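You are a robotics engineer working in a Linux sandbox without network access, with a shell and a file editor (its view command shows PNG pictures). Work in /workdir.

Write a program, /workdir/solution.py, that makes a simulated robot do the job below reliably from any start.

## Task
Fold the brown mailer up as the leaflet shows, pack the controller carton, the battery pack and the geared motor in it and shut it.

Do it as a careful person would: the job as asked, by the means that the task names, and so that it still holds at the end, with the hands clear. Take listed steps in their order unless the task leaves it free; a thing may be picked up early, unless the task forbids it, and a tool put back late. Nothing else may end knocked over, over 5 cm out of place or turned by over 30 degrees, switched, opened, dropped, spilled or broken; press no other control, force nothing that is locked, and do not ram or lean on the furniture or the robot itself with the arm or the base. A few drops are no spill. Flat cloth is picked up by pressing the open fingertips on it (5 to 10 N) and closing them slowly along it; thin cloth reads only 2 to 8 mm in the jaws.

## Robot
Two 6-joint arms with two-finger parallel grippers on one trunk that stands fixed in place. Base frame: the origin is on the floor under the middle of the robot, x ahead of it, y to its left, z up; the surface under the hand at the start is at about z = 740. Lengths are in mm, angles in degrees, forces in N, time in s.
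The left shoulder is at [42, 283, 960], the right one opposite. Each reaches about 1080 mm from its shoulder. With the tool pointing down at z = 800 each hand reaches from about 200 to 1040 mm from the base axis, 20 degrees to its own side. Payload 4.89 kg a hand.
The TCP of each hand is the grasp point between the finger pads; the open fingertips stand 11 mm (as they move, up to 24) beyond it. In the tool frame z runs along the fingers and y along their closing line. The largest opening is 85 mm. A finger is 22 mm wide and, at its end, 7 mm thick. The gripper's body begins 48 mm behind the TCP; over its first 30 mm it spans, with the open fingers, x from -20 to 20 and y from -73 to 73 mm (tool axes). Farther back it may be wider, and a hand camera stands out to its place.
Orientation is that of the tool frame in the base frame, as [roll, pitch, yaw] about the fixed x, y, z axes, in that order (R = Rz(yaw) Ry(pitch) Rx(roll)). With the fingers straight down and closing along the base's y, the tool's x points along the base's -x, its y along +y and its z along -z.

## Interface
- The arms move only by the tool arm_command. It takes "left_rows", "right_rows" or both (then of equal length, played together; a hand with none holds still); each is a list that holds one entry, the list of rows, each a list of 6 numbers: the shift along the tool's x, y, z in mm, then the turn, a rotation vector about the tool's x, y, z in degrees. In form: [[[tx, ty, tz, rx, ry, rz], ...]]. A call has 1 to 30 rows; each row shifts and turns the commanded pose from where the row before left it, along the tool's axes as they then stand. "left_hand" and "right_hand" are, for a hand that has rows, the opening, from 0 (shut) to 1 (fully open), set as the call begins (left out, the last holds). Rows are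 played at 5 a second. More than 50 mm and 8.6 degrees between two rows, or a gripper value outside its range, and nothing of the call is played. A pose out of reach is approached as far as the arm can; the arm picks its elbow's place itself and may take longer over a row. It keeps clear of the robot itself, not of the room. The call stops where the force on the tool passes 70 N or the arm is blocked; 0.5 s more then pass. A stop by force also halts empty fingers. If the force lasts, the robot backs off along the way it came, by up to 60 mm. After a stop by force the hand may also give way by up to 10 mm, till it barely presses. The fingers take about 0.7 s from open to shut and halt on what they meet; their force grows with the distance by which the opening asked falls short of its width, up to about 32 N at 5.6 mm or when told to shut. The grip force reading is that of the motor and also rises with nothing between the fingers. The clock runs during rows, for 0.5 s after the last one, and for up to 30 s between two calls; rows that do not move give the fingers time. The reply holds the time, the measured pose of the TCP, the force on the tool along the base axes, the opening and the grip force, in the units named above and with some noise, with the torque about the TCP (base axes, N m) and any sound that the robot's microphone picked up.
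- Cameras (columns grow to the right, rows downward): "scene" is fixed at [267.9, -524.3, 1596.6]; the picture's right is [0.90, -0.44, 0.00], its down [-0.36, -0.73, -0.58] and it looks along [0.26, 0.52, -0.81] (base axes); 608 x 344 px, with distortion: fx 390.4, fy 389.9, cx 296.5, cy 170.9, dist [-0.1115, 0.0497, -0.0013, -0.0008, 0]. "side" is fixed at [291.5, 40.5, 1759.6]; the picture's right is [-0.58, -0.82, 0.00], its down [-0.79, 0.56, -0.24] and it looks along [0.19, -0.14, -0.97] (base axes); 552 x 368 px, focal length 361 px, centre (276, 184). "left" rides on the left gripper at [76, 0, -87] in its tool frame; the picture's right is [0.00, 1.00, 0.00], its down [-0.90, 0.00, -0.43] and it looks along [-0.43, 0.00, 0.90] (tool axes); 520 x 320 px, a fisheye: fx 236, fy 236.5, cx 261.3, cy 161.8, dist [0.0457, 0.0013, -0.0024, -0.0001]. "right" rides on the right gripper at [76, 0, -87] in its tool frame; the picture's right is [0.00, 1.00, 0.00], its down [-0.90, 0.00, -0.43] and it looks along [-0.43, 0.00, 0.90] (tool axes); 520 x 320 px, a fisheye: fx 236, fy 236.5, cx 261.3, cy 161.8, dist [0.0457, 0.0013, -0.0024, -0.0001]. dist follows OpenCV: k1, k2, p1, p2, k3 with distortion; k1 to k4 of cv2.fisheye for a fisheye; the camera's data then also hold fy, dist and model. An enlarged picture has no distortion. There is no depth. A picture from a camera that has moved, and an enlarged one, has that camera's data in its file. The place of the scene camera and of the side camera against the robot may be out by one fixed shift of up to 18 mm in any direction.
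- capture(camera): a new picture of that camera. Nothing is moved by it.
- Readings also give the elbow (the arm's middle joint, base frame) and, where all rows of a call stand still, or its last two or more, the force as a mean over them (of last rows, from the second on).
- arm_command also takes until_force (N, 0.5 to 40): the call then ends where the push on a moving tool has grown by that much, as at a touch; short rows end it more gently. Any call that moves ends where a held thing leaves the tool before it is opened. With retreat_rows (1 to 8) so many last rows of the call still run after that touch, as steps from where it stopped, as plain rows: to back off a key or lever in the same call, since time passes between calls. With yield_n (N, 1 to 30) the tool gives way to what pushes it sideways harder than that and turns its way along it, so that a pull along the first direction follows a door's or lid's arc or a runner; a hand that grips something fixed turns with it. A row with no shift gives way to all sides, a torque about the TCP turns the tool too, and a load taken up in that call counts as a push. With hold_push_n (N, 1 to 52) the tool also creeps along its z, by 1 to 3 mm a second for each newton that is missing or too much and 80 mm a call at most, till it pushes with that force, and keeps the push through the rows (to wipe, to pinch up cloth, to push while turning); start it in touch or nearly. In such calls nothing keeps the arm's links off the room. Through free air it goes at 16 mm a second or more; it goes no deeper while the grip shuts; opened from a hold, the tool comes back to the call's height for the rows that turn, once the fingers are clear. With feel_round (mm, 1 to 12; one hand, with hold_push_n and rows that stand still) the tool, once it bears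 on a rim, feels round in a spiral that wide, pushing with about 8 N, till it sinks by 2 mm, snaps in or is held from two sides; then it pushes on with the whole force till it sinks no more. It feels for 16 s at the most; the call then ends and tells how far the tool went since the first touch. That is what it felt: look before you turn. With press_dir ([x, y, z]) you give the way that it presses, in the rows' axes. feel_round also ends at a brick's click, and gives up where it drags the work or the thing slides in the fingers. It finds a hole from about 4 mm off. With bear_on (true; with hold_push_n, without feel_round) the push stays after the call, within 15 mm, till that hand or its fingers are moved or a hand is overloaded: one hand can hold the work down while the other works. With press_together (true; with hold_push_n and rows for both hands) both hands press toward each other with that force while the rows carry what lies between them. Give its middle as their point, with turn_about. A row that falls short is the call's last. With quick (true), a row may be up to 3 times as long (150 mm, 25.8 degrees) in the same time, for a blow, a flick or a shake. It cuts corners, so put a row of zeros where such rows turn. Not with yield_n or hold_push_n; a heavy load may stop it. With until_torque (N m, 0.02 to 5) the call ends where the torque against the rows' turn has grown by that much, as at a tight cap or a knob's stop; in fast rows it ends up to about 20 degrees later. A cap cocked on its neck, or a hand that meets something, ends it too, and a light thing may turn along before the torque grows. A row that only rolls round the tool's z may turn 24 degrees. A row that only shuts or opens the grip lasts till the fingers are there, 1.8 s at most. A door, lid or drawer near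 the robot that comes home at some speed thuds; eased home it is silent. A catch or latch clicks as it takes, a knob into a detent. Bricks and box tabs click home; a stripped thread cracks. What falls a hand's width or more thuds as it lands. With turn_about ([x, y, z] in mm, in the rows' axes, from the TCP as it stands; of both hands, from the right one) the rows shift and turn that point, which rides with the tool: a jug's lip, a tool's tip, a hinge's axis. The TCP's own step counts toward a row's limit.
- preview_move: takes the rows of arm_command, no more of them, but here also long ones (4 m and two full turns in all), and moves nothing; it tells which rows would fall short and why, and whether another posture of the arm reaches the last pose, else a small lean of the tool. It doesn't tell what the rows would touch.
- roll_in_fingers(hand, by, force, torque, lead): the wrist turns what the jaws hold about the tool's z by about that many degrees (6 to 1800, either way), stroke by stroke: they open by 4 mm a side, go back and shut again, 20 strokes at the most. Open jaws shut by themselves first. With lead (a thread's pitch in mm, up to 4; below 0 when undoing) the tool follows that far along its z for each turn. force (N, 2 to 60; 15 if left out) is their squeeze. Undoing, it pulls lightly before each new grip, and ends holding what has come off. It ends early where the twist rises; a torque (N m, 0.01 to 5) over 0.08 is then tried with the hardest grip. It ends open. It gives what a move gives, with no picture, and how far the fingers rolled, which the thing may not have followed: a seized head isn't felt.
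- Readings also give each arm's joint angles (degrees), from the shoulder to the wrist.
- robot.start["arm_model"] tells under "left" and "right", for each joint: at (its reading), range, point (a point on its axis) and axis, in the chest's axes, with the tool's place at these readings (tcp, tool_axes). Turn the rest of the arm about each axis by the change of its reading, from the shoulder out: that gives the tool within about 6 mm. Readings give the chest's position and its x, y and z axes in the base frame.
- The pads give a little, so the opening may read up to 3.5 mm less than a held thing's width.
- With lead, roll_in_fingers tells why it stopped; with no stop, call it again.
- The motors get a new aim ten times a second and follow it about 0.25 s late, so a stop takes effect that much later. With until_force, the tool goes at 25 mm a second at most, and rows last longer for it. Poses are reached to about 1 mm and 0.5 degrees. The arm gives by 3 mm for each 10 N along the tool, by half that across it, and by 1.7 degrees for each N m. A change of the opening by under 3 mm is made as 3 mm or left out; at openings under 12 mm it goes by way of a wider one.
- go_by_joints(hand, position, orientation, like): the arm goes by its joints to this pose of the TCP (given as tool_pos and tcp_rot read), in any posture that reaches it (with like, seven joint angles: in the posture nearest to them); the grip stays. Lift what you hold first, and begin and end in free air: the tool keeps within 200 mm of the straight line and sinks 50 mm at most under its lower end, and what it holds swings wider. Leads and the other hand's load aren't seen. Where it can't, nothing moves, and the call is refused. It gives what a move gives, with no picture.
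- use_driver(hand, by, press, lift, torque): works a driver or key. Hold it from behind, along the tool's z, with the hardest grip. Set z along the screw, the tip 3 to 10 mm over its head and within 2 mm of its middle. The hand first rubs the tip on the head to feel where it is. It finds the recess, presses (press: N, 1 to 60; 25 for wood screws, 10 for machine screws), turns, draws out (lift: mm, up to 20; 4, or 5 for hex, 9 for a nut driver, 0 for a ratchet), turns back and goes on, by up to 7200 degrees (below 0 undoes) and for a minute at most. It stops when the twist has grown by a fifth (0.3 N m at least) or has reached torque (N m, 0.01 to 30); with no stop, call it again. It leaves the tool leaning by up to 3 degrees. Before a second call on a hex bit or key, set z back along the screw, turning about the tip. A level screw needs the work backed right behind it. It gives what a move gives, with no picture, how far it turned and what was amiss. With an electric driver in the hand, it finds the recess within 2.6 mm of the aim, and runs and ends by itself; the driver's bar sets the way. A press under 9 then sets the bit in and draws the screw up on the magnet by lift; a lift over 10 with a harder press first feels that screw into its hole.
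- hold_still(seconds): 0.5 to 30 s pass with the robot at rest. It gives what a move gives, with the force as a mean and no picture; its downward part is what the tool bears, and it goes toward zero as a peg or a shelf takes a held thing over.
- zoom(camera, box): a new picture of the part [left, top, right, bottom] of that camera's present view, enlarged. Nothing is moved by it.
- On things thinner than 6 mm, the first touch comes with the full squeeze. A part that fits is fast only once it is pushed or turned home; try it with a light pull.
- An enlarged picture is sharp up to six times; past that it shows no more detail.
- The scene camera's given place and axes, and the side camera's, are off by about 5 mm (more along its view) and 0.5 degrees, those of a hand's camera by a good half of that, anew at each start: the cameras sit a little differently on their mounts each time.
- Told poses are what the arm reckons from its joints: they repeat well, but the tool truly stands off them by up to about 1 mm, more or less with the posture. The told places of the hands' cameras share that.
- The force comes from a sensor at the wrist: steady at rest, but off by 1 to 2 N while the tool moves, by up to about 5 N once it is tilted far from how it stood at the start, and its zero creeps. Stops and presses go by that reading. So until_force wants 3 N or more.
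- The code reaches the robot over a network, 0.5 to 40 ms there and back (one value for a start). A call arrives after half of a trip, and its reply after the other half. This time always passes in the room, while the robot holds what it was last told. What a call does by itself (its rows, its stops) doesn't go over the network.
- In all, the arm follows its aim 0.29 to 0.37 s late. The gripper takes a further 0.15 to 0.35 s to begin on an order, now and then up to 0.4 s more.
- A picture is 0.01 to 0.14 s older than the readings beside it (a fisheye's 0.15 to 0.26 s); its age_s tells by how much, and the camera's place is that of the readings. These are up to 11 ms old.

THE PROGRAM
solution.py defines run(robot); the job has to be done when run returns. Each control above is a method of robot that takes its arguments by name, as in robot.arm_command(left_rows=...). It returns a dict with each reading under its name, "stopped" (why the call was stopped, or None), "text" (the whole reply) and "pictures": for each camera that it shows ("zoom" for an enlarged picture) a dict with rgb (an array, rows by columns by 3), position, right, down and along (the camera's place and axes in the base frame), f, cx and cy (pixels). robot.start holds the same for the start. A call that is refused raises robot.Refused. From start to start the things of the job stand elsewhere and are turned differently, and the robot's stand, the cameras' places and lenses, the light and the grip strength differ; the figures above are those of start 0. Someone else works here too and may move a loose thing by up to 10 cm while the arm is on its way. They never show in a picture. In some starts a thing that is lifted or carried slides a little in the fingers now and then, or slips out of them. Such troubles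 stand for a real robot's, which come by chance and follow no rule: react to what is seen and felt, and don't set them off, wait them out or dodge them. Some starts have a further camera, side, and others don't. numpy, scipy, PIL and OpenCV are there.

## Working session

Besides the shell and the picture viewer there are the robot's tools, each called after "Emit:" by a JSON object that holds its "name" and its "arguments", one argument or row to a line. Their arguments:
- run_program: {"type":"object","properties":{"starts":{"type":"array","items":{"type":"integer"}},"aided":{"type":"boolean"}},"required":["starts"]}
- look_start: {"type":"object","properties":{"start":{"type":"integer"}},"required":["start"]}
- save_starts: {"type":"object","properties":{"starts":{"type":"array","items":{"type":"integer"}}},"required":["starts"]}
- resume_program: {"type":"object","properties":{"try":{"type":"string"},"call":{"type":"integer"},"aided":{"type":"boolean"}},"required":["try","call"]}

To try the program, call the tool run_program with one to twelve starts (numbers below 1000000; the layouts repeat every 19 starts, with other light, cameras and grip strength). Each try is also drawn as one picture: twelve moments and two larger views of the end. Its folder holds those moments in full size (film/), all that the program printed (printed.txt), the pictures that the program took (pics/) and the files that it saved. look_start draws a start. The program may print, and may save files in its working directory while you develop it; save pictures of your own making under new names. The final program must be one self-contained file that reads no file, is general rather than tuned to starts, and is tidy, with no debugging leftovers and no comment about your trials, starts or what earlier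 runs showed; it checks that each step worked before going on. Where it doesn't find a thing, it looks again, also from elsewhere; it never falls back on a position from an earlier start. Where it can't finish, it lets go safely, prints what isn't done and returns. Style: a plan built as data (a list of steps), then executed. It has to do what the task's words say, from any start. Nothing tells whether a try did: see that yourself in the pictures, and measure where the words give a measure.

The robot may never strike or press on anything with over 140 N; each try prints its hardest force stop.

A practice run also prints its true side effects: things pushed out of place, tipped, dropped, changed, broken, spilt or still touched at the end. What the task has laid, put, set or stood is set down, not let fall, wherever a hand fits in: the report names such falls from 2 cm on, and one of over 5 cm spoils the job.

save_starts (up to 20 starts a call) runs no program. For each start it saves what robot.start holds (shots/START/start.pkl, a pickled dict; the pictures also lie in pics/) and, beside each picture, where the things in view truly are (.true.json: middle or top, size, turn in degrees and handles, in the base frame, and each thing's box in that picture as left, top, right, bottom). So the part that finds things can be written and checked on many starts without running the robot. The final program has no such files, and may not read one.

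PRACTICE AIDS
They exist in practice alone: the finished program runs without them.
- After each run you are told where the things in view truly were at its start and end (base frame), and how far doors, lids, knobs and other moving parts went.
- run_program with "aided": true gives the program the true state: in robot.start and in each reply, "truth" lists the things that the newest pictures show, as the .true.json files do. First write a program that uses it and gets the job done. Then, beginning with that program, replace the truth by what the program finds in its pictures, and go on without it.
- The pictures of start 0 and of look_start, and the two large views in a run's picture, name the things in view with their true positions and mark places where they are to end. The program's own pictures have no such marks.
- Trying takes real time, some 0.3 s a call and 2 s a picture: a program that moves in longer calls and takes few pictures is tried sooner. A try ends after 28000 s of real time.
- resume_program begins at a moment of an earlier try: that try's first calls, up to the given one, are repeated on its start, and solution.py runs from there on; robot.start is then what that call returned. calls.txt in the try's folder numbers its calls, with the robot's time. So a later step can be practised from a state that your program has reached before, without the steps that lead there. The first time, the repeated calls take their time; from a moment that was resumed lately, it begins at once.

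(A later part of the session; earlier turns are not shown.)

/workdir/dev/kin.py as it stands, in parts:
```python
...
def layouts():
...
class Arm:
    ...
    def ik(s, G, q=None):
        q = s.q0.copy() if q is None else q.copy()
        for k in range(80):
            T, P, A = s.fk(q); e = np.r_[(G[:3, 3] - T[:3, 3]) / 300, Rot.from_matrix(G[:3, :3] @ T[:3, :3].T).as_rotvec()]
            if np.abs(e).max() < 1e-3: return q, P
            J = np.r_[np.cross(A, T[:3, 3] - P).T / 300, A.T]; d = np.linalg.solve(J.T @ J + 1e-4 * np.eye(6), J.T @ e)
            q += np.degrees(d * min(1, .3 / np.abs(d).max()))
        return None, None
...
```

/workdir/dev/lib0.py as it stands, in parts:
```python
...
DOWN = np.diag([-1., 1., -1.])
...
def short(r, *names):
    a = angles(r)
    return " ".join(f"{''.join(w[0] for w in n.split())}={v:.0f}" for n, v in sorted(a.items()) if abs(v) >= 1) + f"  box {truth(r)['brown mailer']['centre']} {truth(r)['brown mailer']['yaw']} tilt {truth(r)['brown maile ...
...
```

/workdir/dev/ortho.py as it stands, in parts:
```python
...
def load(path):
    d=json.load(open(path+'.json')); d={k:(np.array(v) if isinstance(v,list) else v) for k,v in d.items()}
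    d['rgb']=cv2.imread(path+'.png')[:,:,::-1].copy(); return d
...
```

Emit:
{"name": "resume_program", "arguments": {
  "try": "runs/055_start2",
  "call": 251,
  "aided": true
}}

```text
start 2: the program ran to its end; ended at 494 s after 17 calls; force stops 0; side effects: none; picture: runs/056_start2/film.png
truly, at the start (base frame, mm): brown mailer middle [572.0, -88.0, 741.0], turned -75.0 degrees; controller carton middle [687.0, -424.0, 749.0], turned -174.0 degrees; brown mailer inside top [576.0, -87.0, 743.0], turned -75.0 degrees; battery pack middle [575.0, 381.0, 749.0], turned 36.0 degrees; geared motor middle [817.0, 127.0, 749.0], turned 99.0 degrees; brown mailer right wall top middle [615.0, -244.0, 741.0], turned to 0.0 degrees (shut 90.0, open 0.0); brown mailer right inner wall middle [624.0, -278.0, 741.0], turned to 0.0 degrees (shut 90.0, open 0.0); brown mailer right outer wall middle [605.0, -210.0, 741.0], turned to -0.0 degrees (shut 90.0, open 0.0); brown mailer right front ear middle [516.0, -224.0, 741.0], turned to -0.0 degrees (shut 90.0, open 0.0); brown mailer right back ear middle [690.0, -176.0, 741.0], turned to 0.0 degrees (shut 90.0, open 0.0); brown mailer front wall middle [484.0, -113.0, 741.0], turned to 0.0 degrees (shut 90.0, open 0.0); brown mailer right lid wing middle [775.0, -142.0, 741.0], turned to 0.0 degrees (shut 90.0, open 0.0); brown mailer back wall middle [660.0, -64.0, 741.0], turned to -0.0 degrees (shut 90.0, open 0.0); brown mailer left inner wall middle [519.0, 102.0, 741.0], turned to 0.0 degrees (shut 90.0, open 0.0); brown mailer left back ear middle [628.0, 48.0, 741.0], turned to 0.0 degrees (shut 90.0, open 0.0); brown mailer left wall top middle [529.0, 68.0, 741.0], turned to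 0.0 degrees (shut 90.0, open 0.0)
truly, at the end (base frame, mm): brown mailer middle [555.0, -94.0, 741.0], turned -75.0 degrees; controller carton middle [569.0, -144.0, 752.0], turned -166.0 degrees; brown mailer inside top [559.0, -93.0, 743.0], turned -75.0 degrees; battery pack middle [539.0, -40.0, 752.0], turned 16.0 degrees; geared motor middle [802.0, 198.0, 749.0], turned -179.0 degrees; brown mailer lid middle [555.0, -94.0, 808.0], turned to 87.5 degrees (shut 90.0, open 0.0); brown mailer right wall top middle [579.0, -181.0, 806.0], turned to 93.5 degrees (shut 90.0, open 0.0); brown mailer tuck flap middle [501.0, -109.0, 780.0], turned to 92.0 degrees (shut 90.0, open 0.0); brown mailer front wall middle [498.0, -110.0, 774.0], turned to 89.2 degrees (shut 90.0, open 0.0); brown mailer left wall top middle [531.0, -7.0, 807.0], turned to 89.7 degrees (shut 90.0, open 0.0); brown mailer right lid wing middle [576.0, -174.0, 784.0], turned to 89.0 degrees (shut 90.0, open 0.0); brown mailer left lid wing middle [532.0, -15.0, 784.0], turned to 89.0 degrees (shut 90.0, open 0.0); brown mailer right outer wall middle [580.0, -184.0, 774.0], turned to 89.6 degrees (shut 90.0, open 0.0); brown mailer right inner wall middle [578.0, -178.0, 774.0], turned to 85.9 degrees (shut 90.0, open 0.0); brown mailer left outer wall middle [530.0, -4.0, 774.0], turned to 89.6 degrees (shut 90.0, open 0.0); brown mailer back wall middle [611.0, -79.0, 774.0], turned to 91.2 degrees (shut 90.0, open 0.0)
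truly, parts that move: brown mailer right wall top turns from 90 (shut) to 0 (open) degrees: 0 at the start, 0 to 93.5 on the way, 93.5 at the end; brown mailer right inner wall turns from 90 (shut) to 0 (open) degrees: 0 at the start, 0 to 85.9 on the way, 85.9 at the end; brown mailer right outer wall turns from 90 (shut) to 0 (open) degrees: -0 at the start, -0 to 90.4 on the way, 89.6 at the end; brown mailer right front ear turns from 90 (shut) to 0 (open) degrees: -0 at the start, -0 to 90 on the way, 89.5 at the end; brown mailer right back ear turns from 90 (shut) to 0 (open) degrees: 0 at the start, 0 to 0 on the way, 0 at the end; brown mailer front wall turns from 90 (shut) to 0 (open) degrees: 0 at the start, 0 to 89.6 on the way, 89.2 at the end; brown mailer right lid wing turns from 90 (shut) to 0 (open) degrees: 0 at the start, 0 to 89.1 on the way, 89 at the end; brown mailer back wall turns from 90 (shut) to 0 (open) degrees: -0 at the start, -0 to 91.2 on the way, 91.2 at the end
463 46 l(-41,15,138) e[0 0 1] F[ 1 -1  4] w85 | bw=91 fw=90 llw=88 lwt=90 l=40 rfe=90 riw=86 rlw=89 row=90 rwt=94 tf=51 @0,0,1,-0 t0
465 64 l(-28,15,138) e[0 0 1] F[2 1 2] w64 | fw=90 liw=90 llw=88 lwt=90 l=40 rfe=90 riw=86 rlw=89 row=90 rwt=94 tf=51 @-1,0,1,-0 t0
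467 (46, 62, 36, 36) l(-25,15,128) e[0 0 1] F[1 0 3] w62 | fw=90 liw=90 llw=88 lwt=90 l=40 rfe=90 riw=86 rlw=89 row=90 rwt=94 tf=67 @-1,0,1,1 t0
468 (46, 80, 40, 33) l(-20,15,123) e[0 0 1] F[-1  2  4] w60 | fw=90 liw=90 llw=88 lwt=90 l=41 rfe=90 riw=86 rlw=89 row=90 rwt=94 tf=80 @-1,0,1,-0 t0
470 (45, 97, 40, 31) l(-17,15,120) e[-1  0  1] F[-2  0  4] w50 | fw=90 liw=90 llw=88 lwt=90 l=41 rfe=90 riw=86 rlw=89 row=90 rwt=94 tf=97 @-1,0,1,-0 t0
472 (43, 112, 40, 30) l(-14,15,118) e[0 0 2] F[-1  0  4] w41 | fw=90 liw=90 llw=88 lwt=90 l=42 rfe=90 riw=86 rlw=89 row=90 rwt=94 tf=113 @-1,1,1,-0 t0
472 34 l(-22,15,105) e[0 0 2] F[ 1 -1  2] w41 | fw=90 liw=90 llw=88 lwt=90 l=52 rfe=90 riw=86 rlw=89 row=90 rwt=94 tf=114 @-1,1,1,-0 t0
473 28 l(-25,15,96) e[-1  0  2] F[ 0 -1  2] w41 | fw=90 liw=90 llw=88 lwt=90 l=58 rfe=90 riw=86 rlw=89 row=90 rwt=94 tf=114 @-1,1,1,-0 t0
474 23 l(-28,15,89) e[-1  0  1] F[-1  0  4] w41 | fw=90 liw=90 llw=88 lwt=90 l=63 rfe=90 riw=86 rlw=89 row=90 rwt=94 tf=114 @-1,1,1,-0 t0
475 opened l(-36,15,86) e[1 0 1] F[3 0 4] w60 | fw=89 liw=90 llw=88 lwt=90 l=63 rfe=90 riw=86 rlw=89 row=90 rwt=94 tf=104 @-1,1,1,1 t0
476 14 l(-45,15,79) e[0 0 1] F[2 0 2] w60 | fw=89 liw=90 llw=89 lwt=90 l=72 rfe=90 riw=86 rlw=89 row=90 rwt=94 tf=102 @-1,1,1,1 t0
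477 7 l(-48,15,73) e[-1  0  1] F[-1  0  4] w60 | fw=89 liw=90 llw=89 lwt=90 l=80 rfe=90 riw=86 rlw=89 row=90 rwt=94 tf=98 @-1,1,1,1 t0
478 0 l(-50,15,66) e[-1  0  1] F[0 0 3] w60 | fw=89 liw=90 llw=89 lwt=90 l=87 rfe=90 riw=86 rlw=89 row=90 rwt=94 tf=92 @-1,1,1,1 t0
    fw=89.1 liw=89.7 llw=89.0 lwt=89.7 l=87.5 rfe=90.0 riw=85.9 rlw=89.1 row=90.4 rwt=93.5 tf=92.0 []
    bw=91.2 fw=89.1 llw=89.0 lwt=89.7 l=87.5 rfe=90.0 riw=85.9 rlw=89.1 row=90.4 rwt=93.5 tf=92.0 []
494 end | fw=89 liw=90 llw=89 lwt=90 l=88 rfe=90 riw=86 rlw=89 row=90 rwt=94 tf=92 @-1,1,1,-0 t0
    fw=89.2 liw=89.7 llw=89.0 lwt=89.7 l=87.5 rfe=89.5 riw=85.9 rlw=89.0 row=89.6 rwt=93.5 tf=92.0 []
```

```bash
cd /workdir/dev; cat kin.py; cat t3.py; python - <<'E'
import pickle,json,glob,numpy as np
from PIL import Image
W=Image.new('RGB',(4*400,5*226))
for k in range(19):
    s=pickle.load(open(f'/workdir/shots/{k}/start.pkl','rb'))
    T={}
    for f in glob.glob(f'/workdir/shots/{k}/pics/*.true.json'):
        for t in json.load(open(f))["things"]: T.setdefault(t["name"],t)
    print(k,T["brown mailer"]["foot_top_z"],s["chest position"],s["left_tool_pos"],s["right_tool_pos"],s["left_tcp_rot"],list(s["pictures"]), {a:T["leaflet"][a] for a in ("centre","size","yaw","tilt") if a in T["leaflet"]} if "leaflet" in T else "")
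    W.paste(Image.fromarray(s["pictures"]["scene"]["rgb"]).resize((400,226),Image.LANCZOS),(k%4*400,k//4*226))
W.save('/workdir/pics/sheet.png')
E
```

```text
from lib0 import *
import json, glob
def layouts():
    L = {}
    for i in range(19):
        s = pickle.load(open(f'/workdir/shots/{i}/start.pkl', 'rb')); T = {}
        for f in glob.glob(f'/workdir/shots/{i}/pics/*.true.json'):
            d = json.load(open(f)); d = d if isinstance(d, list) else d.get('things', d)
            for t in d: T[t['name']] = t
        m = T['brown mailer']; L[i] = (pose([*m['centre'][:2], 740], rot(Z, m['yaw'] + 90)), T, s)
    return L
class Arm:
    def __init__(s, start, h):
        m = start['arm_model'][h]; s.idx = [0, 1, 3, 4, 5, 6]
        s.q0 = np.array(m['at'])[s.idx]; s.ax = np.array(m['axis'])[s.idx]; s.pt = np.array(m['point'])[s.idx] + [0, 0, 960]
        s.rng = np.array(m['range'])[s.idx]; s.T0 = pose(np.array(m['tcp']) + [0, 0, 960], Rot.from_matrix(np.array(m['tool_axes']).T).as_matrix())
    def fk(s, q):
        T = np.eye(4); P = []; A = []
        for a, p, d in zip(s.ax, s.pt, q - s.q0):
            P.append((T @ np.r_[p, 1])[:3]); A.append(T[:3, :3] @ a)
            R = rot(a, d); T = T @ pose(p - R @ p, R)
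        return T @ s.T0, np.array(P), np.array(A)
    def ik(s, G, q=None):
        q = s.q0.copy() if q is None else q.copy()
        for k in range(80):
            T, P, A = s.fk(q); e = np.r_[(G[:3, 3] - T[:3, 3]) / 300, Rot.from_matrix(G[:3, :3] @ T[:3, :3].T).as_rotvec()]
            if np.abs(e).max() < 1e-3: return q, P
            J = np.r_[np.cross(A, T[:3, 3] - P).T / 300, A.T]; d = np.linalg.solve(J.T @ J + 1e-4 * np.eye(6), J.T @ e)
            q += np.degrees(d * min(1, .3 / np.abs(d).max()))
        return None, None
if __name__ == '__main__':
    for i, (M, T, s) in layouts().items():
        Mi = inv(M); f = lambda p: tuple(int(round(v)) for v in (Mi @ np.r_[p[:2], 740, 1])[:2]); yaw = math.degrees(math.atan2(M[1, 0], M[0, 0]))
        it = ' '.join(f"{n[:4]}{f(T[n]['centre'])}{(T[n]['yaw']-yaw+90)%180-90:+.0f}" for n in ('controller carton', 'battery pack', 'geared motor', 'leaflet') if n in T)
        print(i, M[:2, 3], f'{yaw:.0f}', 'L', f([60, 420]), 'R', f([60, -420]), it, 'side' in s['pictures'])
from kin import *
exec(open('lib1.py').read())
L=layouts(); st=L[15][2]; A={h:Arm(st,h) for h in SIDE}
def el(h,T):
    q,P=A[h].ik(T)
    return '---' if q is None else f"{q[2]:3.0f}"
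P={'hold':(0,[35,30,3],tool(90,ly=40)),'push':(0,[-130,-28,0],tool(0)),'clamp':(1,[-59,45,9],CLAMP),'flap':(1,[-15,146,3],tool(-90,ly=35)),'sweep':(1,[-94,-30,92],tool(-90,lx=-35)),
 'be45':(1,[81,138,30],tool(0,-12,45)),'be20':(1,[81,138,30],tool(0,-12,20)),'fe25':(1,[-85,125,36],tool(0,12,25)),'fe0':(1,[-85,125,36],tool(0,12,0)),'sw40':(1,[0,240,38],tool(0,0,40)),'sw0':(1,[0,240,38],tool(0,0,0)),'wr50':(1,[0,76,68],tool(0,-15,50))}
print('   '+' '.join(f'{k:7s}' for k in P))
for i,(M,T,s) in L.items():
    print(f'{i:2d}',' '.join('/'.join(el(h,put(M@pose([-30*d,0,0]),SIDE[h],p,R)) for h in SIDE) for d,p,R in P.values()), f"{(M@[-160,0,0,1])[0]:.0f}")
0 [740.0, 743.0] [-0.1, -0.1, 960.2] [513.3, 226.1, 1027.7] [660.3, -329.3, 1061.8] [-180.0, 0.0, -180.0] ['scene', 'right', 'left', 'side'] {'centre': [833.0, -64.0, 873.0], 'size': [420.0, 193.0, 265.0], 'yaw': -90.0, 'tilt': 0}
1 [740.0, 743.0] [0.0, -0.0, 959.9] [495.8, 332.2, 1066.9] [627.5, -210.6, 996.1] [180.0, 0.0, 180.0] ['scene', 'right', 'left', 'side'] {'centre': [780.0, 31.0, 873.0], 'size': [420.0, 193.0, 265.0], 'yaw': -92.0, 'tilt': 0}
2 [740.0, 743.0] [0.1, -0.1, 960.0] [627.4, 235.3, 1048.7] [615.2, -261.4, 1005.7] [-180.0, -0.1, 180.0] ['scene', 'right', 'left', 'side'] 
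3 [740.0, 743.0] [0.1, -0.1, 960.0] [610.2, 441.4, 1069.7] [555.0, -78.5, 1060.8] [-180.0, 0.0, 180.0] ['scene', 'right', 'left', 'side'] {'centre': [849.0, -28.0, 873.0], 'size': [420.0, 193.0, 265.0], 'yaw': -89.0, 'tilt': 0}
4 [740.0, 743.0] [0.0, 0.0, 960.0] [559.7, 31.4, 1049.0] [494.5, -510.0, 1039.7] [-180.0, 0.0, -179.9] ['scene', 'right', 'left', 'side'] 
5 [740.0, 743.0] [0.1, 0.2, 960.1] [514.8, 222.4, 1029.3] [630.6, -240.0, 1063.6] [180.0, 0.0, 180.0] ['scene', 'right', 'left', 'side'] 
6 [740.0, 743.0] [-0.1, 0.1, 960.1] [605.1, 367.3, 1016.8] [607.4, -154.3, 1026.6] [-180.0, 0.0, 180.0] ['scene', 'right', 'left', 'side'] {'centre': [842.0, -5.0, 873.0], 'size': [420.0, 193.0, 265.0], 'yaw': -90.0, 'tilt': 0}
7 [740.0, 743.0] [0.1, -0.0, 960.1] [597.8, 200.5, 1057.3] [686.0, -345.1, 1045.4] [-180.0, 0.0, 180.0] ['scene', 'right', 'left', 'side'] {'centre': [835.0, -126.0, 873.0], 'size': [420.0, 193.0, 265.0], 'yaw': -86.0, 'tilt': 0}
8 [740.0, 743.0] [-0.0, -0.1, 959.9] [503.5, 246.4, 1067.9] [542.9, -140.1, 1072.2] [-180.0, -0.1, 180.0] ['scene', 'right', 'left', 'side'] 
9 [740.0, 743.0] [-0.1, 0.0, 960.0] [621.8, 197.3, 1065.5] [521.5, -351.6, 1024.0] [180.0, 0.0, -180.0] ['scene', 'right', 'left', 'side'] 
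10 [740.0, 743.0] [0.1, 0.0, 960.1] [470.9, 480.5, 986.9] [559.6, -12.7, 982.3] [180.0, 0.0, 180.0] ['scene', 'right', 'left', 'side'] {'centre': [833.0, 66.0, 873.0], 'size': [420.0, 193.0, 265.0], 'yaw': -87.0, 'tilt': 0}
11 [740.0, 743.0] [0.0, 0.0, 959.8] [497.9, 322.1, 1072.7] [633.0, -222.4, 1033.6] [180.0, 0.0, -180.0] ['scene', 'right', 'left', 'side'] {'centre': [835.0, -30.0, 873.0], 'size': [420.0, 193.0, 265.0], 'yaw': -90.0, 'tilt': 0}
12 [740.0, 743.0] [-0.1, -0.2, 959.9] [693.0, 231.1, 1017.5] [637.8, -338.0, 1014.2] [180.0, 0.1, 180.0] ['scene', 'right', 'left', 'side'] {'centre': [787.0, -83.0, 873.0], 'size': [420.0, 193.0, 265.0], 'yaw': -88.0, 'tilt': 0}
13 [740.0, 743.0] [-0.1, -0.1, 960.0] [713.3, 371.8, 977.4] [642.4, -265.1, 1031.6] [180.0, 0.0, 180.0] ['scene', 'right', 'left', 'side'] {'centre': [834.0, -61.0, 873.0], 'size': [420.0, 193.0, 265.0], 'yaw': -95.0, 'tilt': 0}
14 [740.0, 743.0] [-0.1, -0.0, 960.0] [616.3, 413.3, 1009.8] [660.1, -122.6, 977.7] [-180.0, 0.1, -180.0] ['scene', 'right', 'left', 'side'] {'centre': [899.0, -30.0, 873.0], 'size': [420.0, 193.0, 265.0], 'yaw': -90.0, 'tilt': 0}
15 [740.0, 743.0] [0.3, 0.0, 960.1] [646.6, 264.1, 1076.8] [680.7, -331.7, 1027.8] [180.0, 0.0, -179.9] ['scene', 'right', 'left', 'side'] {'centre': [833.0, -112.0, 873.0], 'size': [420.0, 193.0, 265.0], 'yaw': -94.0, 'tilt': 0}
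16 [740.0, 743.0] [0.0, 0.2, 959.9] [653.6, 354.8, 1027.6] [546.1, -124.6, 1024.1] [180.0, -0.1, -180.0] ['scene', 'right', 'left', 'side'] {'centre': [785.0, -73.0, 873.0], 'size': [420.0, 193.0, 265.0], 'yaw': -93.0, 'tilt': 0}
17 [740.0, 743.0] [-0.1, 0.2, 959.9] [556.0, 259.1, 1017.6] [638.2, -205.6, 1053.1] [180.0, 0.0, -180.0] ['scene', 'right', 'left', 'side'] {'centre': [783.0, -32.0, 873.0], 'size': [420.0, 193.0, 265.0], 'yaw': -92.0, 'tilt': 0}
18 [740.0, 743.0] [0.1, -0.0, 960.2] [587.1, 289.9, 977.8] [650.3, -153.9, 993.2] [180.0, 0.0, 180.0] ['scene', 'right', 'left', 'side'] {'centre': [787.0, -77.0, 873.0], 'size': [420.0, 193.0, 265.0], 'yaw': -94.0, 'tilt': 0}
```

View /workdir/pics/sheet.png

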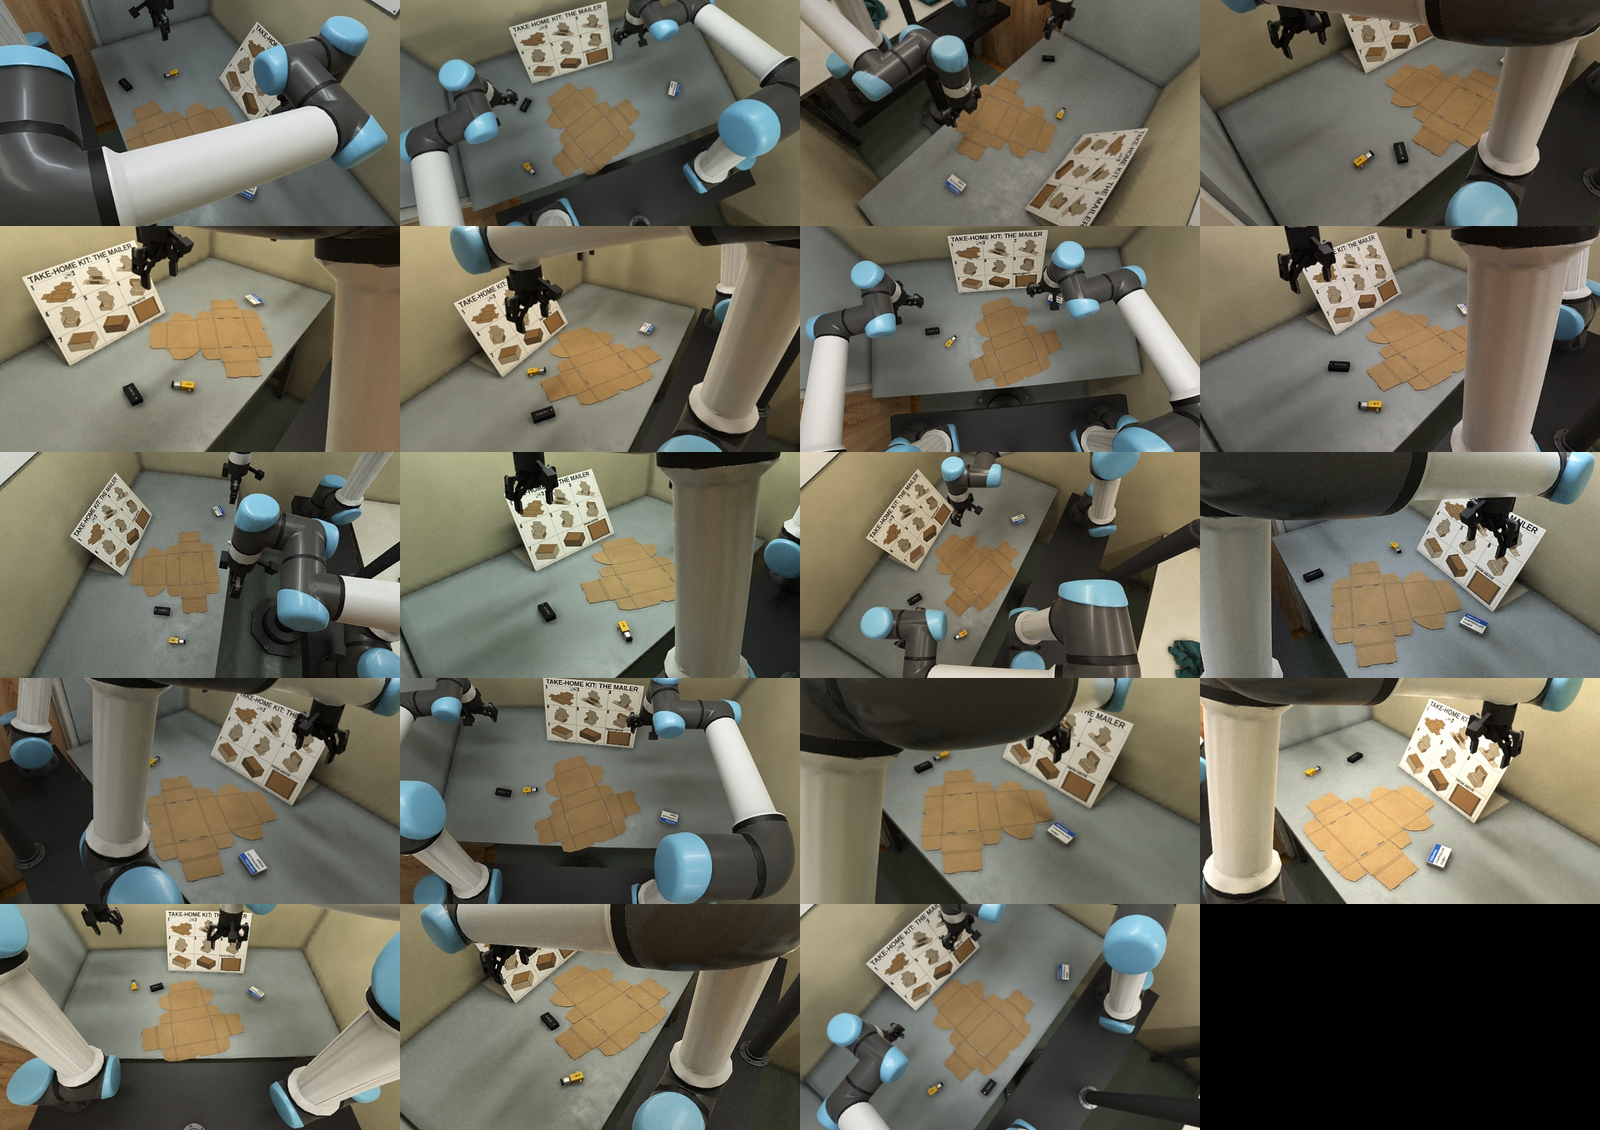

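```bash
mkdir -p /workdir/src; cd /workdir/src; cat > a_core.py <<'E'
"""Fold the brown mailer, pack the carton, the battery pack and the motor into it, and shut it.

Poses are written in the mailer's frame: the origin is on the table under the middle of its floor,
X points to the lid and Z up. Each hand sees that frame with +Y on its own side, so that every
move is written once for both hands. Lengths are in mm, angles in degrees, forces in N.
"""
import math
import re

import cv2
import numpy as np
from scipy.optimize import least_squares
from scipy.spatial.transform import Rotation

TABLE = 740.0
X, Y, Z = np.eye(3)
TIP = 24.2                                  # shut fingertips beyond the TCP
MID = (0, 0, TIP)


class Trouble(Exception):
    """A step did not go as planned."""


def expect(condition, complaint):
    if not condition:
        raise Trouble(complaint)


# ---------------------------------------------------------------- geometry

def cs(angle):
    return math.cos(math.radians(angle)), math.sin(math.radians(angle))


def rot(axis, angle):
    return Rotation.from_rotvec(np.asarray(axis, float) * math.radians(angle)).as_matrix()


def pose(p, R=np.eye(3)):
    T = np.eye(4)
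    T[:3, :3], T[:3, 3] = R, p
    return T


def inv(T):
    return pose(-T[:3, :3].T @ T[:3, 3], T[:3, :3].T)


def apply(T, points):
    return np.asarray(points, float) @ T[:3, :3].T + T[:3, 3]


def hinge(p, axis, angle):
    R = rot(axis, angle)
    return pose(p - R @ p, R)


def on_table(x, y, yaw):
    return pose([x, y, TABLE], rot(Z, yaw))


def flat(T):
    """The x, y and yaw of a frame that lies on the table."""
    return np.array([T[0, 3], T[1, 3], math.degrees(math.atan2(T[1, 0], T[0, 0]))])


def raised(T, dz):
    return pose([0, 0, dz]) @ T


def row_between(A, B):
    D = inv(A) @ B
    return np.r_[D[:3, 3], Rotation.from_matrix(D[:3, :3]).as_rotvec(degrees=True)]


def subdivide(A, targets, mm, degrees=8):
    """Poses from A through the targets, no two of them more than one row apart."""
    path = []
    for B in targets:
        d = row_between(A, B)
        n = max(1, math.ceil(max(np.linalg.norm(d[:3]) / mm, np.linalg.norm(d[3:]) / degrees)))
        path += [A @ pose(d[:3] * k / n, rot(d[3:], k / n)) for k in range(1, n + 1)]
        A = B
    return path


def tool(yaw=0, lean_x=0, lean_y=0):
    """A tool that points down, turned by yaw, with its wrist leaning toward +X and +Y."""
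    return rot(X, -lean_y) @ rot(Y, lean_x) @ rot(Z, yaw) @ np.diag([-1.0, 1, -1])


def tip_length(width):
    return math.sqrt(57.5 ** 2 - (width / 2 - 5.7) ** 2) - 33


def finger(which, width):
    """The inner tip edge of the finger on the tool's +y (1) or -y (-1) side, or their middle (0)."""
    return 0, which * width / 2, tip_length(width)


def tip(p, R, point=MID):
    """The TCP pose that brings a point of the tool to p."""
    return pose(p - R @ point, R)


# ---------------------------------------------------------------- the arms

class Hand:
    """One hand, moved by poses in its own view of the mailer's frame."""

    def __init__(self, rig, name, side):
        self.rig, self.name, self.side = rig, name, side
        self.mirror = np.diag([1.0, side, 1, 1])
        self.aim = self.measured()

    def reading(self, key):
        return self.rig.reply[f"{self.name}_{key}"]

    def measured(self):
        turn = Rotation.from_euler("xyz", self.reading("tcp_rot"), degrees=True)
        return pose(self.reading("tool_pos"), turn.as_matrix())

    def world(self, T):
        return self.rig.frame @ self.mirror @ T @ self.mirror

    def local(self, T):
        return self.mirror @ inv(self.rig.frame) @ T @ self.mirror

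    @property
    def other(self):
        return self.rig.hands["left" if self.side < 0 else "right"]

    @property
    def pose(self):
        return self.local(self.measured())

    @property
    def force(self):
        return (self.rig.frame @ self.mirror)[:3, :3].T @ self.reading("force")

    @property
    def width(self):
        return self.reading("gripper_width")

    def go(self, *targets, grip=None, **options):
        self.rig.move({self: targets}, {self: grip}, **options)

    def grip(self, width, rows=4):
        self.go(*[self.local(self.aim)] * rows, grip=width)

    def relax(self):
        """Stop pressing, without leaving the spot."""
        self.go(self.pose, mm=10)


class Rig:
    """Plays paths on the two arms and keeps track of the poses that they were told."""

    def __init__(self, robot):
        self.robot, self.reply = robot, robot.start
        self.frame = on_table(0, 0, 0)
        self.hands = {name: Hand(self, name, side) for name, side in (("left", 1), ("right", -1))}
        self.clicks = 0

    def wait(self, seconds):
        self.reply = self.robot.hold_still(seconds=seconds)

    def move(self, targets, grips, mm=40, carrying=False, **options):
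        paths = {hand: subdivide(hand.aim, [hand.world(T) for T in poses], mm) for hand, poses in targets.items()}
        interruptions = 0
        while any(paths.values()):
            count = min(30, max(map(len, paths.values())))
            self.play({hand: (path + [(path or [hand.aim])[-1]] * count)[:count] for hand, path in paths.items()},
                      grips, options)
            why = self.reply["stopped"] or ("out of reach" in self.reply["text"] and "a pose is out of reach")
            if why:
                touched = "as much as was asked" in why
                last = {hand: hand.aim for hand in self.hands.values()}
                for hand in paths if touched else self.hands.values():
                    hand.aim = hand.measured()
                if touched:
                    return
                interruptions += 1
                expect("left the tool" in why and not carrying and interruptions < 6, why)
                # Card that only slid off a finger: go on from the row that was cut short.
                count = int(re.search(r"row (\d+)", why).group(1)) - 1
                paths = {hand: subdivide(hand.aim, paths.get(hand, [])[count:] or [last[hand]], mm) for hand in last}
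            else:
                paths = {hand: path[count:] for hand, path in paths.items()}
        self.settle(targets)

    def play(self, paths, grips, options):
        order = dict(options)
        for hand, path in paths.items():
            order[f"{hand.name}_rows"] = [[row_between(A, B).tolist() for A, B in zip([hand.aim] + path, path)]]
            if grips.get(hand) is not None:
                order[f"{hand.name}_hand"] = min(1.0, float(grips[hand]) / 85)
        self.reply = self.robot.arm_command(**order)
        self.clicks += self.reply["text"].count("click")
        for hand, path in paths.items():
            hand.aim = path[-1]

    def settle(self, hands):
        """An unloaded hand that stays off its aim was given a new aim by the robot: adopt it."""
        def astray(hand):
            return np.linalg.norm(hand.force) < 4.5 and np.linalg.norm((hand.measured() - hand.aim)[:3, 3]) > 4
        if any(map(astray, hands)):
            self.wait(0.5)
            for hand in filter(astray, hands):
                hand.aim = hand.measured()
E
cd /workdir/dev; python - <<'E'
from kin import *
L=layouts(); st=L[2][2]; A=Arm(st,'left'); print(A.rng, A.pt, A.q0)
M=pose([553,-95,740],rot(Z,15)); R=rot(Y,25.5)@DOWN
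T=pose((M@[314,175,74,1])[:3]-R@[0,0,24.2],R); q,P=A.ik(T); print(q,P, T[:3,3])
E
grep -h "stopped" /workdir/runs/05[0-6]*/printed.txt | sort | uniq -c | cut -c1-250
```

```text
[[-170.  170.]
 [ -95.  112.]
 [   2.  164.]
 [ -66.  273.]
 [-170.  170.]
 [-175.  175.]] [[  60.   420.   960. ]
 [  47.9  282.5  960. ]
 [ 157.6  404.4 1373.4]
 [ 539.4  370.8 1290.8]
 [ 528.2  244.3 1290.8]
 [ 627.7  235.5 1190.6]] [  5.   13.4  88.8 102.1  90.    5.1]
[ 8.5 77.9  5.1 57.8 86.4  7.7] [[  60.   420.   960. ]
 [  39.6  283.5  960. ]
 [ 470.   351.8 1049.1]
 [ 854.8  294.3 1096.9]
 [ 836.   168.7 1096.9]
 [ 882.5  155.3  964. ]] [821.4 155.3 835.8]
      1    stopped: stopped in row 2 (right hand): the force on the tool passed its limit at 70 N (the readings are from after the stop); the commande
      1    stopped: stopped in row 2 (right hand): the held thing left the tool; the commanded pose is now the measured one
      1    stopped: stopped in row 3 (right hand): the held thing left the tool; the commanded pose is now the measured one
      1    stopped: stopped in row 5 (left hand): the force on the tool changed by as much as was asked; the commanded pose now lies on the row's line
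      1    stopped: stopped in row 6 (left hand): the force on the tool changed by as much as was asked; the commanded pose now lies on the row's line
      1    stopped: stopped in row 6 (right hand): the force on the tool changed by as much as was asked; the commanded pose now lies on the row's lin
```

```bash
cd /workdir; ls; ls src dev; wc -l src/* dev/lib0.py dev/lib1.py dev/geo.py dev/kin.py; cat src/a_core.py
```

```text
dev
pics
runs
shots
solution.py
src
start0
dev:
D.pkl
e1.py
e10.py
e11.py
e12.py
e13.py
e14.py
e15.py
e16.py
e17.py
e18.py
e19.py
e2.py
e20.py
e21.py
e22.py
e23.py
e24.py
e25.py
e26.py
e27.py
e28.py
e29.py
e3.py
e30.py
e31.py
e32.py
e33.py
e34.py
e35.py
e4.py
e5.py
e6.py
e7.py
e8.py
e9.py
geo.py
kin.py
lib0.py
lib1.py
ortho.py
sheet.py
t1.py
t2.py
t3.py
t4.py
t5.py
t6.py
t7.py

src:
a_core.py
  211 src/a_core.py
   94 dev/lib0.py
  361 dev/lib1.py
   87 dev/geo.py
   35 dev/kin.py
  788 total
"""Fold the brown mailer, pack the carton, the battery pack and the motor into it, and shut it.

Poses are written in the mailer's frame: the origin is on the table under the middle of its floor,
X points to the lid and Z up. Each hand sees that frame with +Y on its own side, so that every
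move is written once for both hands. Lengths are in mm, angles in degrees, forces in N.
"""
import math
import re

import cv2
import numpy as np
from scipy.optimize import least_squares
from scipy.spatial.transform import Rotation

TABLE = 740.0
X, Y, Z = np.eye(3)
TIP = 24.2                                  # shut fingertips beyond the TCP
MID = (0, 0, TIP)


class Trouble(Exception):
    """A step did not go as planned."""


def expect(condition, complaint):
    if not condition:
        raise Trouble(complaint)


# ---------------------------------------------------------------- geometry

def cs(angle):
    return math.cos(math.radians(angle)), math.sin(math.radians(angle))


def rot(axis, angle):
    return Rotation.from_rotvec(np.asarray(axis, float) * math.radians(angle)).as_matrix()


def pose(p, R=np.eye(3)):
    T = np.eye(4)
    T[:3, :3], T[:3, 3] = R, p
    return T


def inv(T):
    return pose(-T[:3, :3].T @ T[:3, 3], T[:3, :3].T)


def apply(T, points):
    return np.asarray(points, float) @ T[:3, :3].T + T[:3, 3]


def hinge(p, axis, angle):
    R = rot(axis, angle)
    return pose(p - R @ p, R)


def on_table(x, y, yaw):
    return pose([x, y, TABLE], rot(Z, yaw))


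def flat(T):
    """The x, y and yaw of a frame that lies on the table."""
    return np.array([T[0, 3], T[1, 3], math.degrees(math.atan2(T[1, 0], T[0, 0]))])


def raised(T, dz):
    return pose([0, 0, dz]) @ T


def row_between(A, B):
    D = inv(A) @ B
    return np.r_[D[:3, 3], Rotation.from_matrix(D[:3, :3]).as_rotvec(degrees=True)]


def subdivide(A, targets, mm, degrees=8):
    """Poses from A through the targets, no two of them more than one row apart."""
    path = []
    for B in targets:
        d = row_between(A, B)
        n = max(1, math.ceil(max(np.linalg.norm(d[:3]) / mm, np.linalg.norm(d[3:]) / degrees)))
        path += [A @ pose(d[:3] * k / n, rot(d[3:], k / n)) for k in range(1, n + 1)]
        A = B
    return path


def tool(yaw=0, lean_x=0, lean_y=0):
    """A tool that points down, turned by yaw, with its wrist leaning toward +X and +Y."""
    return rot(X, -lean_y) @ rot(Y, lean_x) @ rot(Z, yaw) @ np.diag([-1.0, 1, -1])


def tip_length(width):
    return math.sqrt(57.5 ** 2 - (width / 2 - 5.7) ** 2) - 33


def finger(which, width):
    """The inner tip edge of the finger on the tool's +y (1) or -y (-1) side, or their middle (0)."""
    return 0, which * width / 2, tip_length(width)


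def tip(p, R, point=MID):
    """The TCP pose that brings a point of the tool to p."""
    return pose(p - R @ point, R)


# ---------------------------------------------------------------- the arms

class Hand:
    """One hand, moved by poses in its own view of the mailer's frame."""

    def __init__(self, rig, name, side):
        self.rig, self.name, self.side = rig, name, side
        self.mirror = np.diag([1.0, side, 1, 1])
        self.aim = self.measured()

    def reading(self, key):
        return self.rig.reply[f"{self.name}_{key}"]

    def measured(self):
        turn = Rotation.from_euler("xyz", self.reading("tcp_rot"), degrees=True)
        return pose(self.reading("tool_pos"), turn.as_matrix())

    def world(self, T):
        return self.rig.frame @ self.mirror @ T @ self.mirror

    def local(self, T):
        return self.mirror @ inv(self.rig.frame) @ T @ self.mirror

    @property
    def other(self):
        return self.rig.hands["left" if self.side < 0 else "right"]

    @property
    def pose(self):
        return self.local(self.measured())

    @property
    def force(self):
        return (self.rig.frame @ self.mirror)[:3, :3].T @ self.reading("force")

    @property
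    def width(self):
        return self.reading("gripper_width")

    def go(self, *targets, grip=None, **options):
        self.rig.move({self: targets}, {self: grip}, **options)

    def grip(self, width, rows=4):
        self.go(*[self.local(self.aim)] * rows, grip=width)

    def relax(self):
        """Stop pressing, without leaving the spot."""
        self.go(self.pose, mm=10)


class Rig:
    """Plays paths on the two arms and keeps track of the poses that they were told."""

    def __init__(self, robot):
        self.robot, self.reply = robot, robot.start
        self.frame = on_table(0, 0, 0)
        self.hands = {name: Hand(self, name, side) for name, side in (("left", 1), ("right", -1))}
        self.clicks = 0

    def wait(self, seconds):
        self.reply = self.robot.hold_still(seconds=seconds)

    def move(self, targets, grips, mm=40, carrying=False, **options):
        paths = {hand: subdivide(hand.aim, [hand.world(T) for T in poses], mm) for hand, poses in targets.items()}
        interruptions = 0
        while any(paths.values()):
            count = min(30, max(map(len, paths.values())))
            self.play({hand: (path + [(path or [hand.aim])[-1]] * count)[:count] for hand, path in paths.items()},
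                      grips, options)
            why = self.reply["stopped"] or ("out of reach" in self.reply["text"] and "a pose is out of reach")
            if why:
                touched = "as much as was asked" in why
                last = {hand: hand.aim for hand in self.hands.values()}
                for hand in paths if touched else self.hands.values():
                    hand.aim = hand.measured()
                if touched:
                    return
                interruptions += 1
                expect("left the tool" in why and not carrying and interruptions < 6, why)
                # Card that only slid off a finger: go on from the row that was cut short.
                count = int(re.search(r"row (\d+)", why).group(1)) - 1
                paths = {hand: subdivide(hand.aim, paths.get(hand, [])[count:] or [last[hand]], mm) for hand in last}
            else:
                paths = {hand: path[count:] for hand, path in paths.items()}
        self.settle(targets)

    def play(self, paths, grips, options):
        order = dict(options)
        for hand, path in paths.items():
            order[f"{hand.name}_rows"] = [[row_between(A, B).tolist() for A, B in zip([hand.aim] + path, path)]]
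            if grips.get(hand) is not None:
                order[f"{hand.name}_hand"] = min(1.0, float(grips[hand]) / 85)
        self.reply = self.robot.arm_command(**order)
        self.clicks += self.reply["text"].count("click")
        for hand, path in paths.items():
            hand.aim = path[-1]

    def settle(self, hands):
        """An unloaded hand that stays off its aim was given a new aim by the robot: adopt it."""
        def astray(hand):
            return np.linalg.norm(hand.force) < 4.5 and np.linalg.norm((hand.measured() - hand.aim)[:3, 3]) > 4
        if any(map(astray, hands)):
            self.wait(0.5)
            for hand in filter(astray, hands):
                hand.aim = hand.measured()
```

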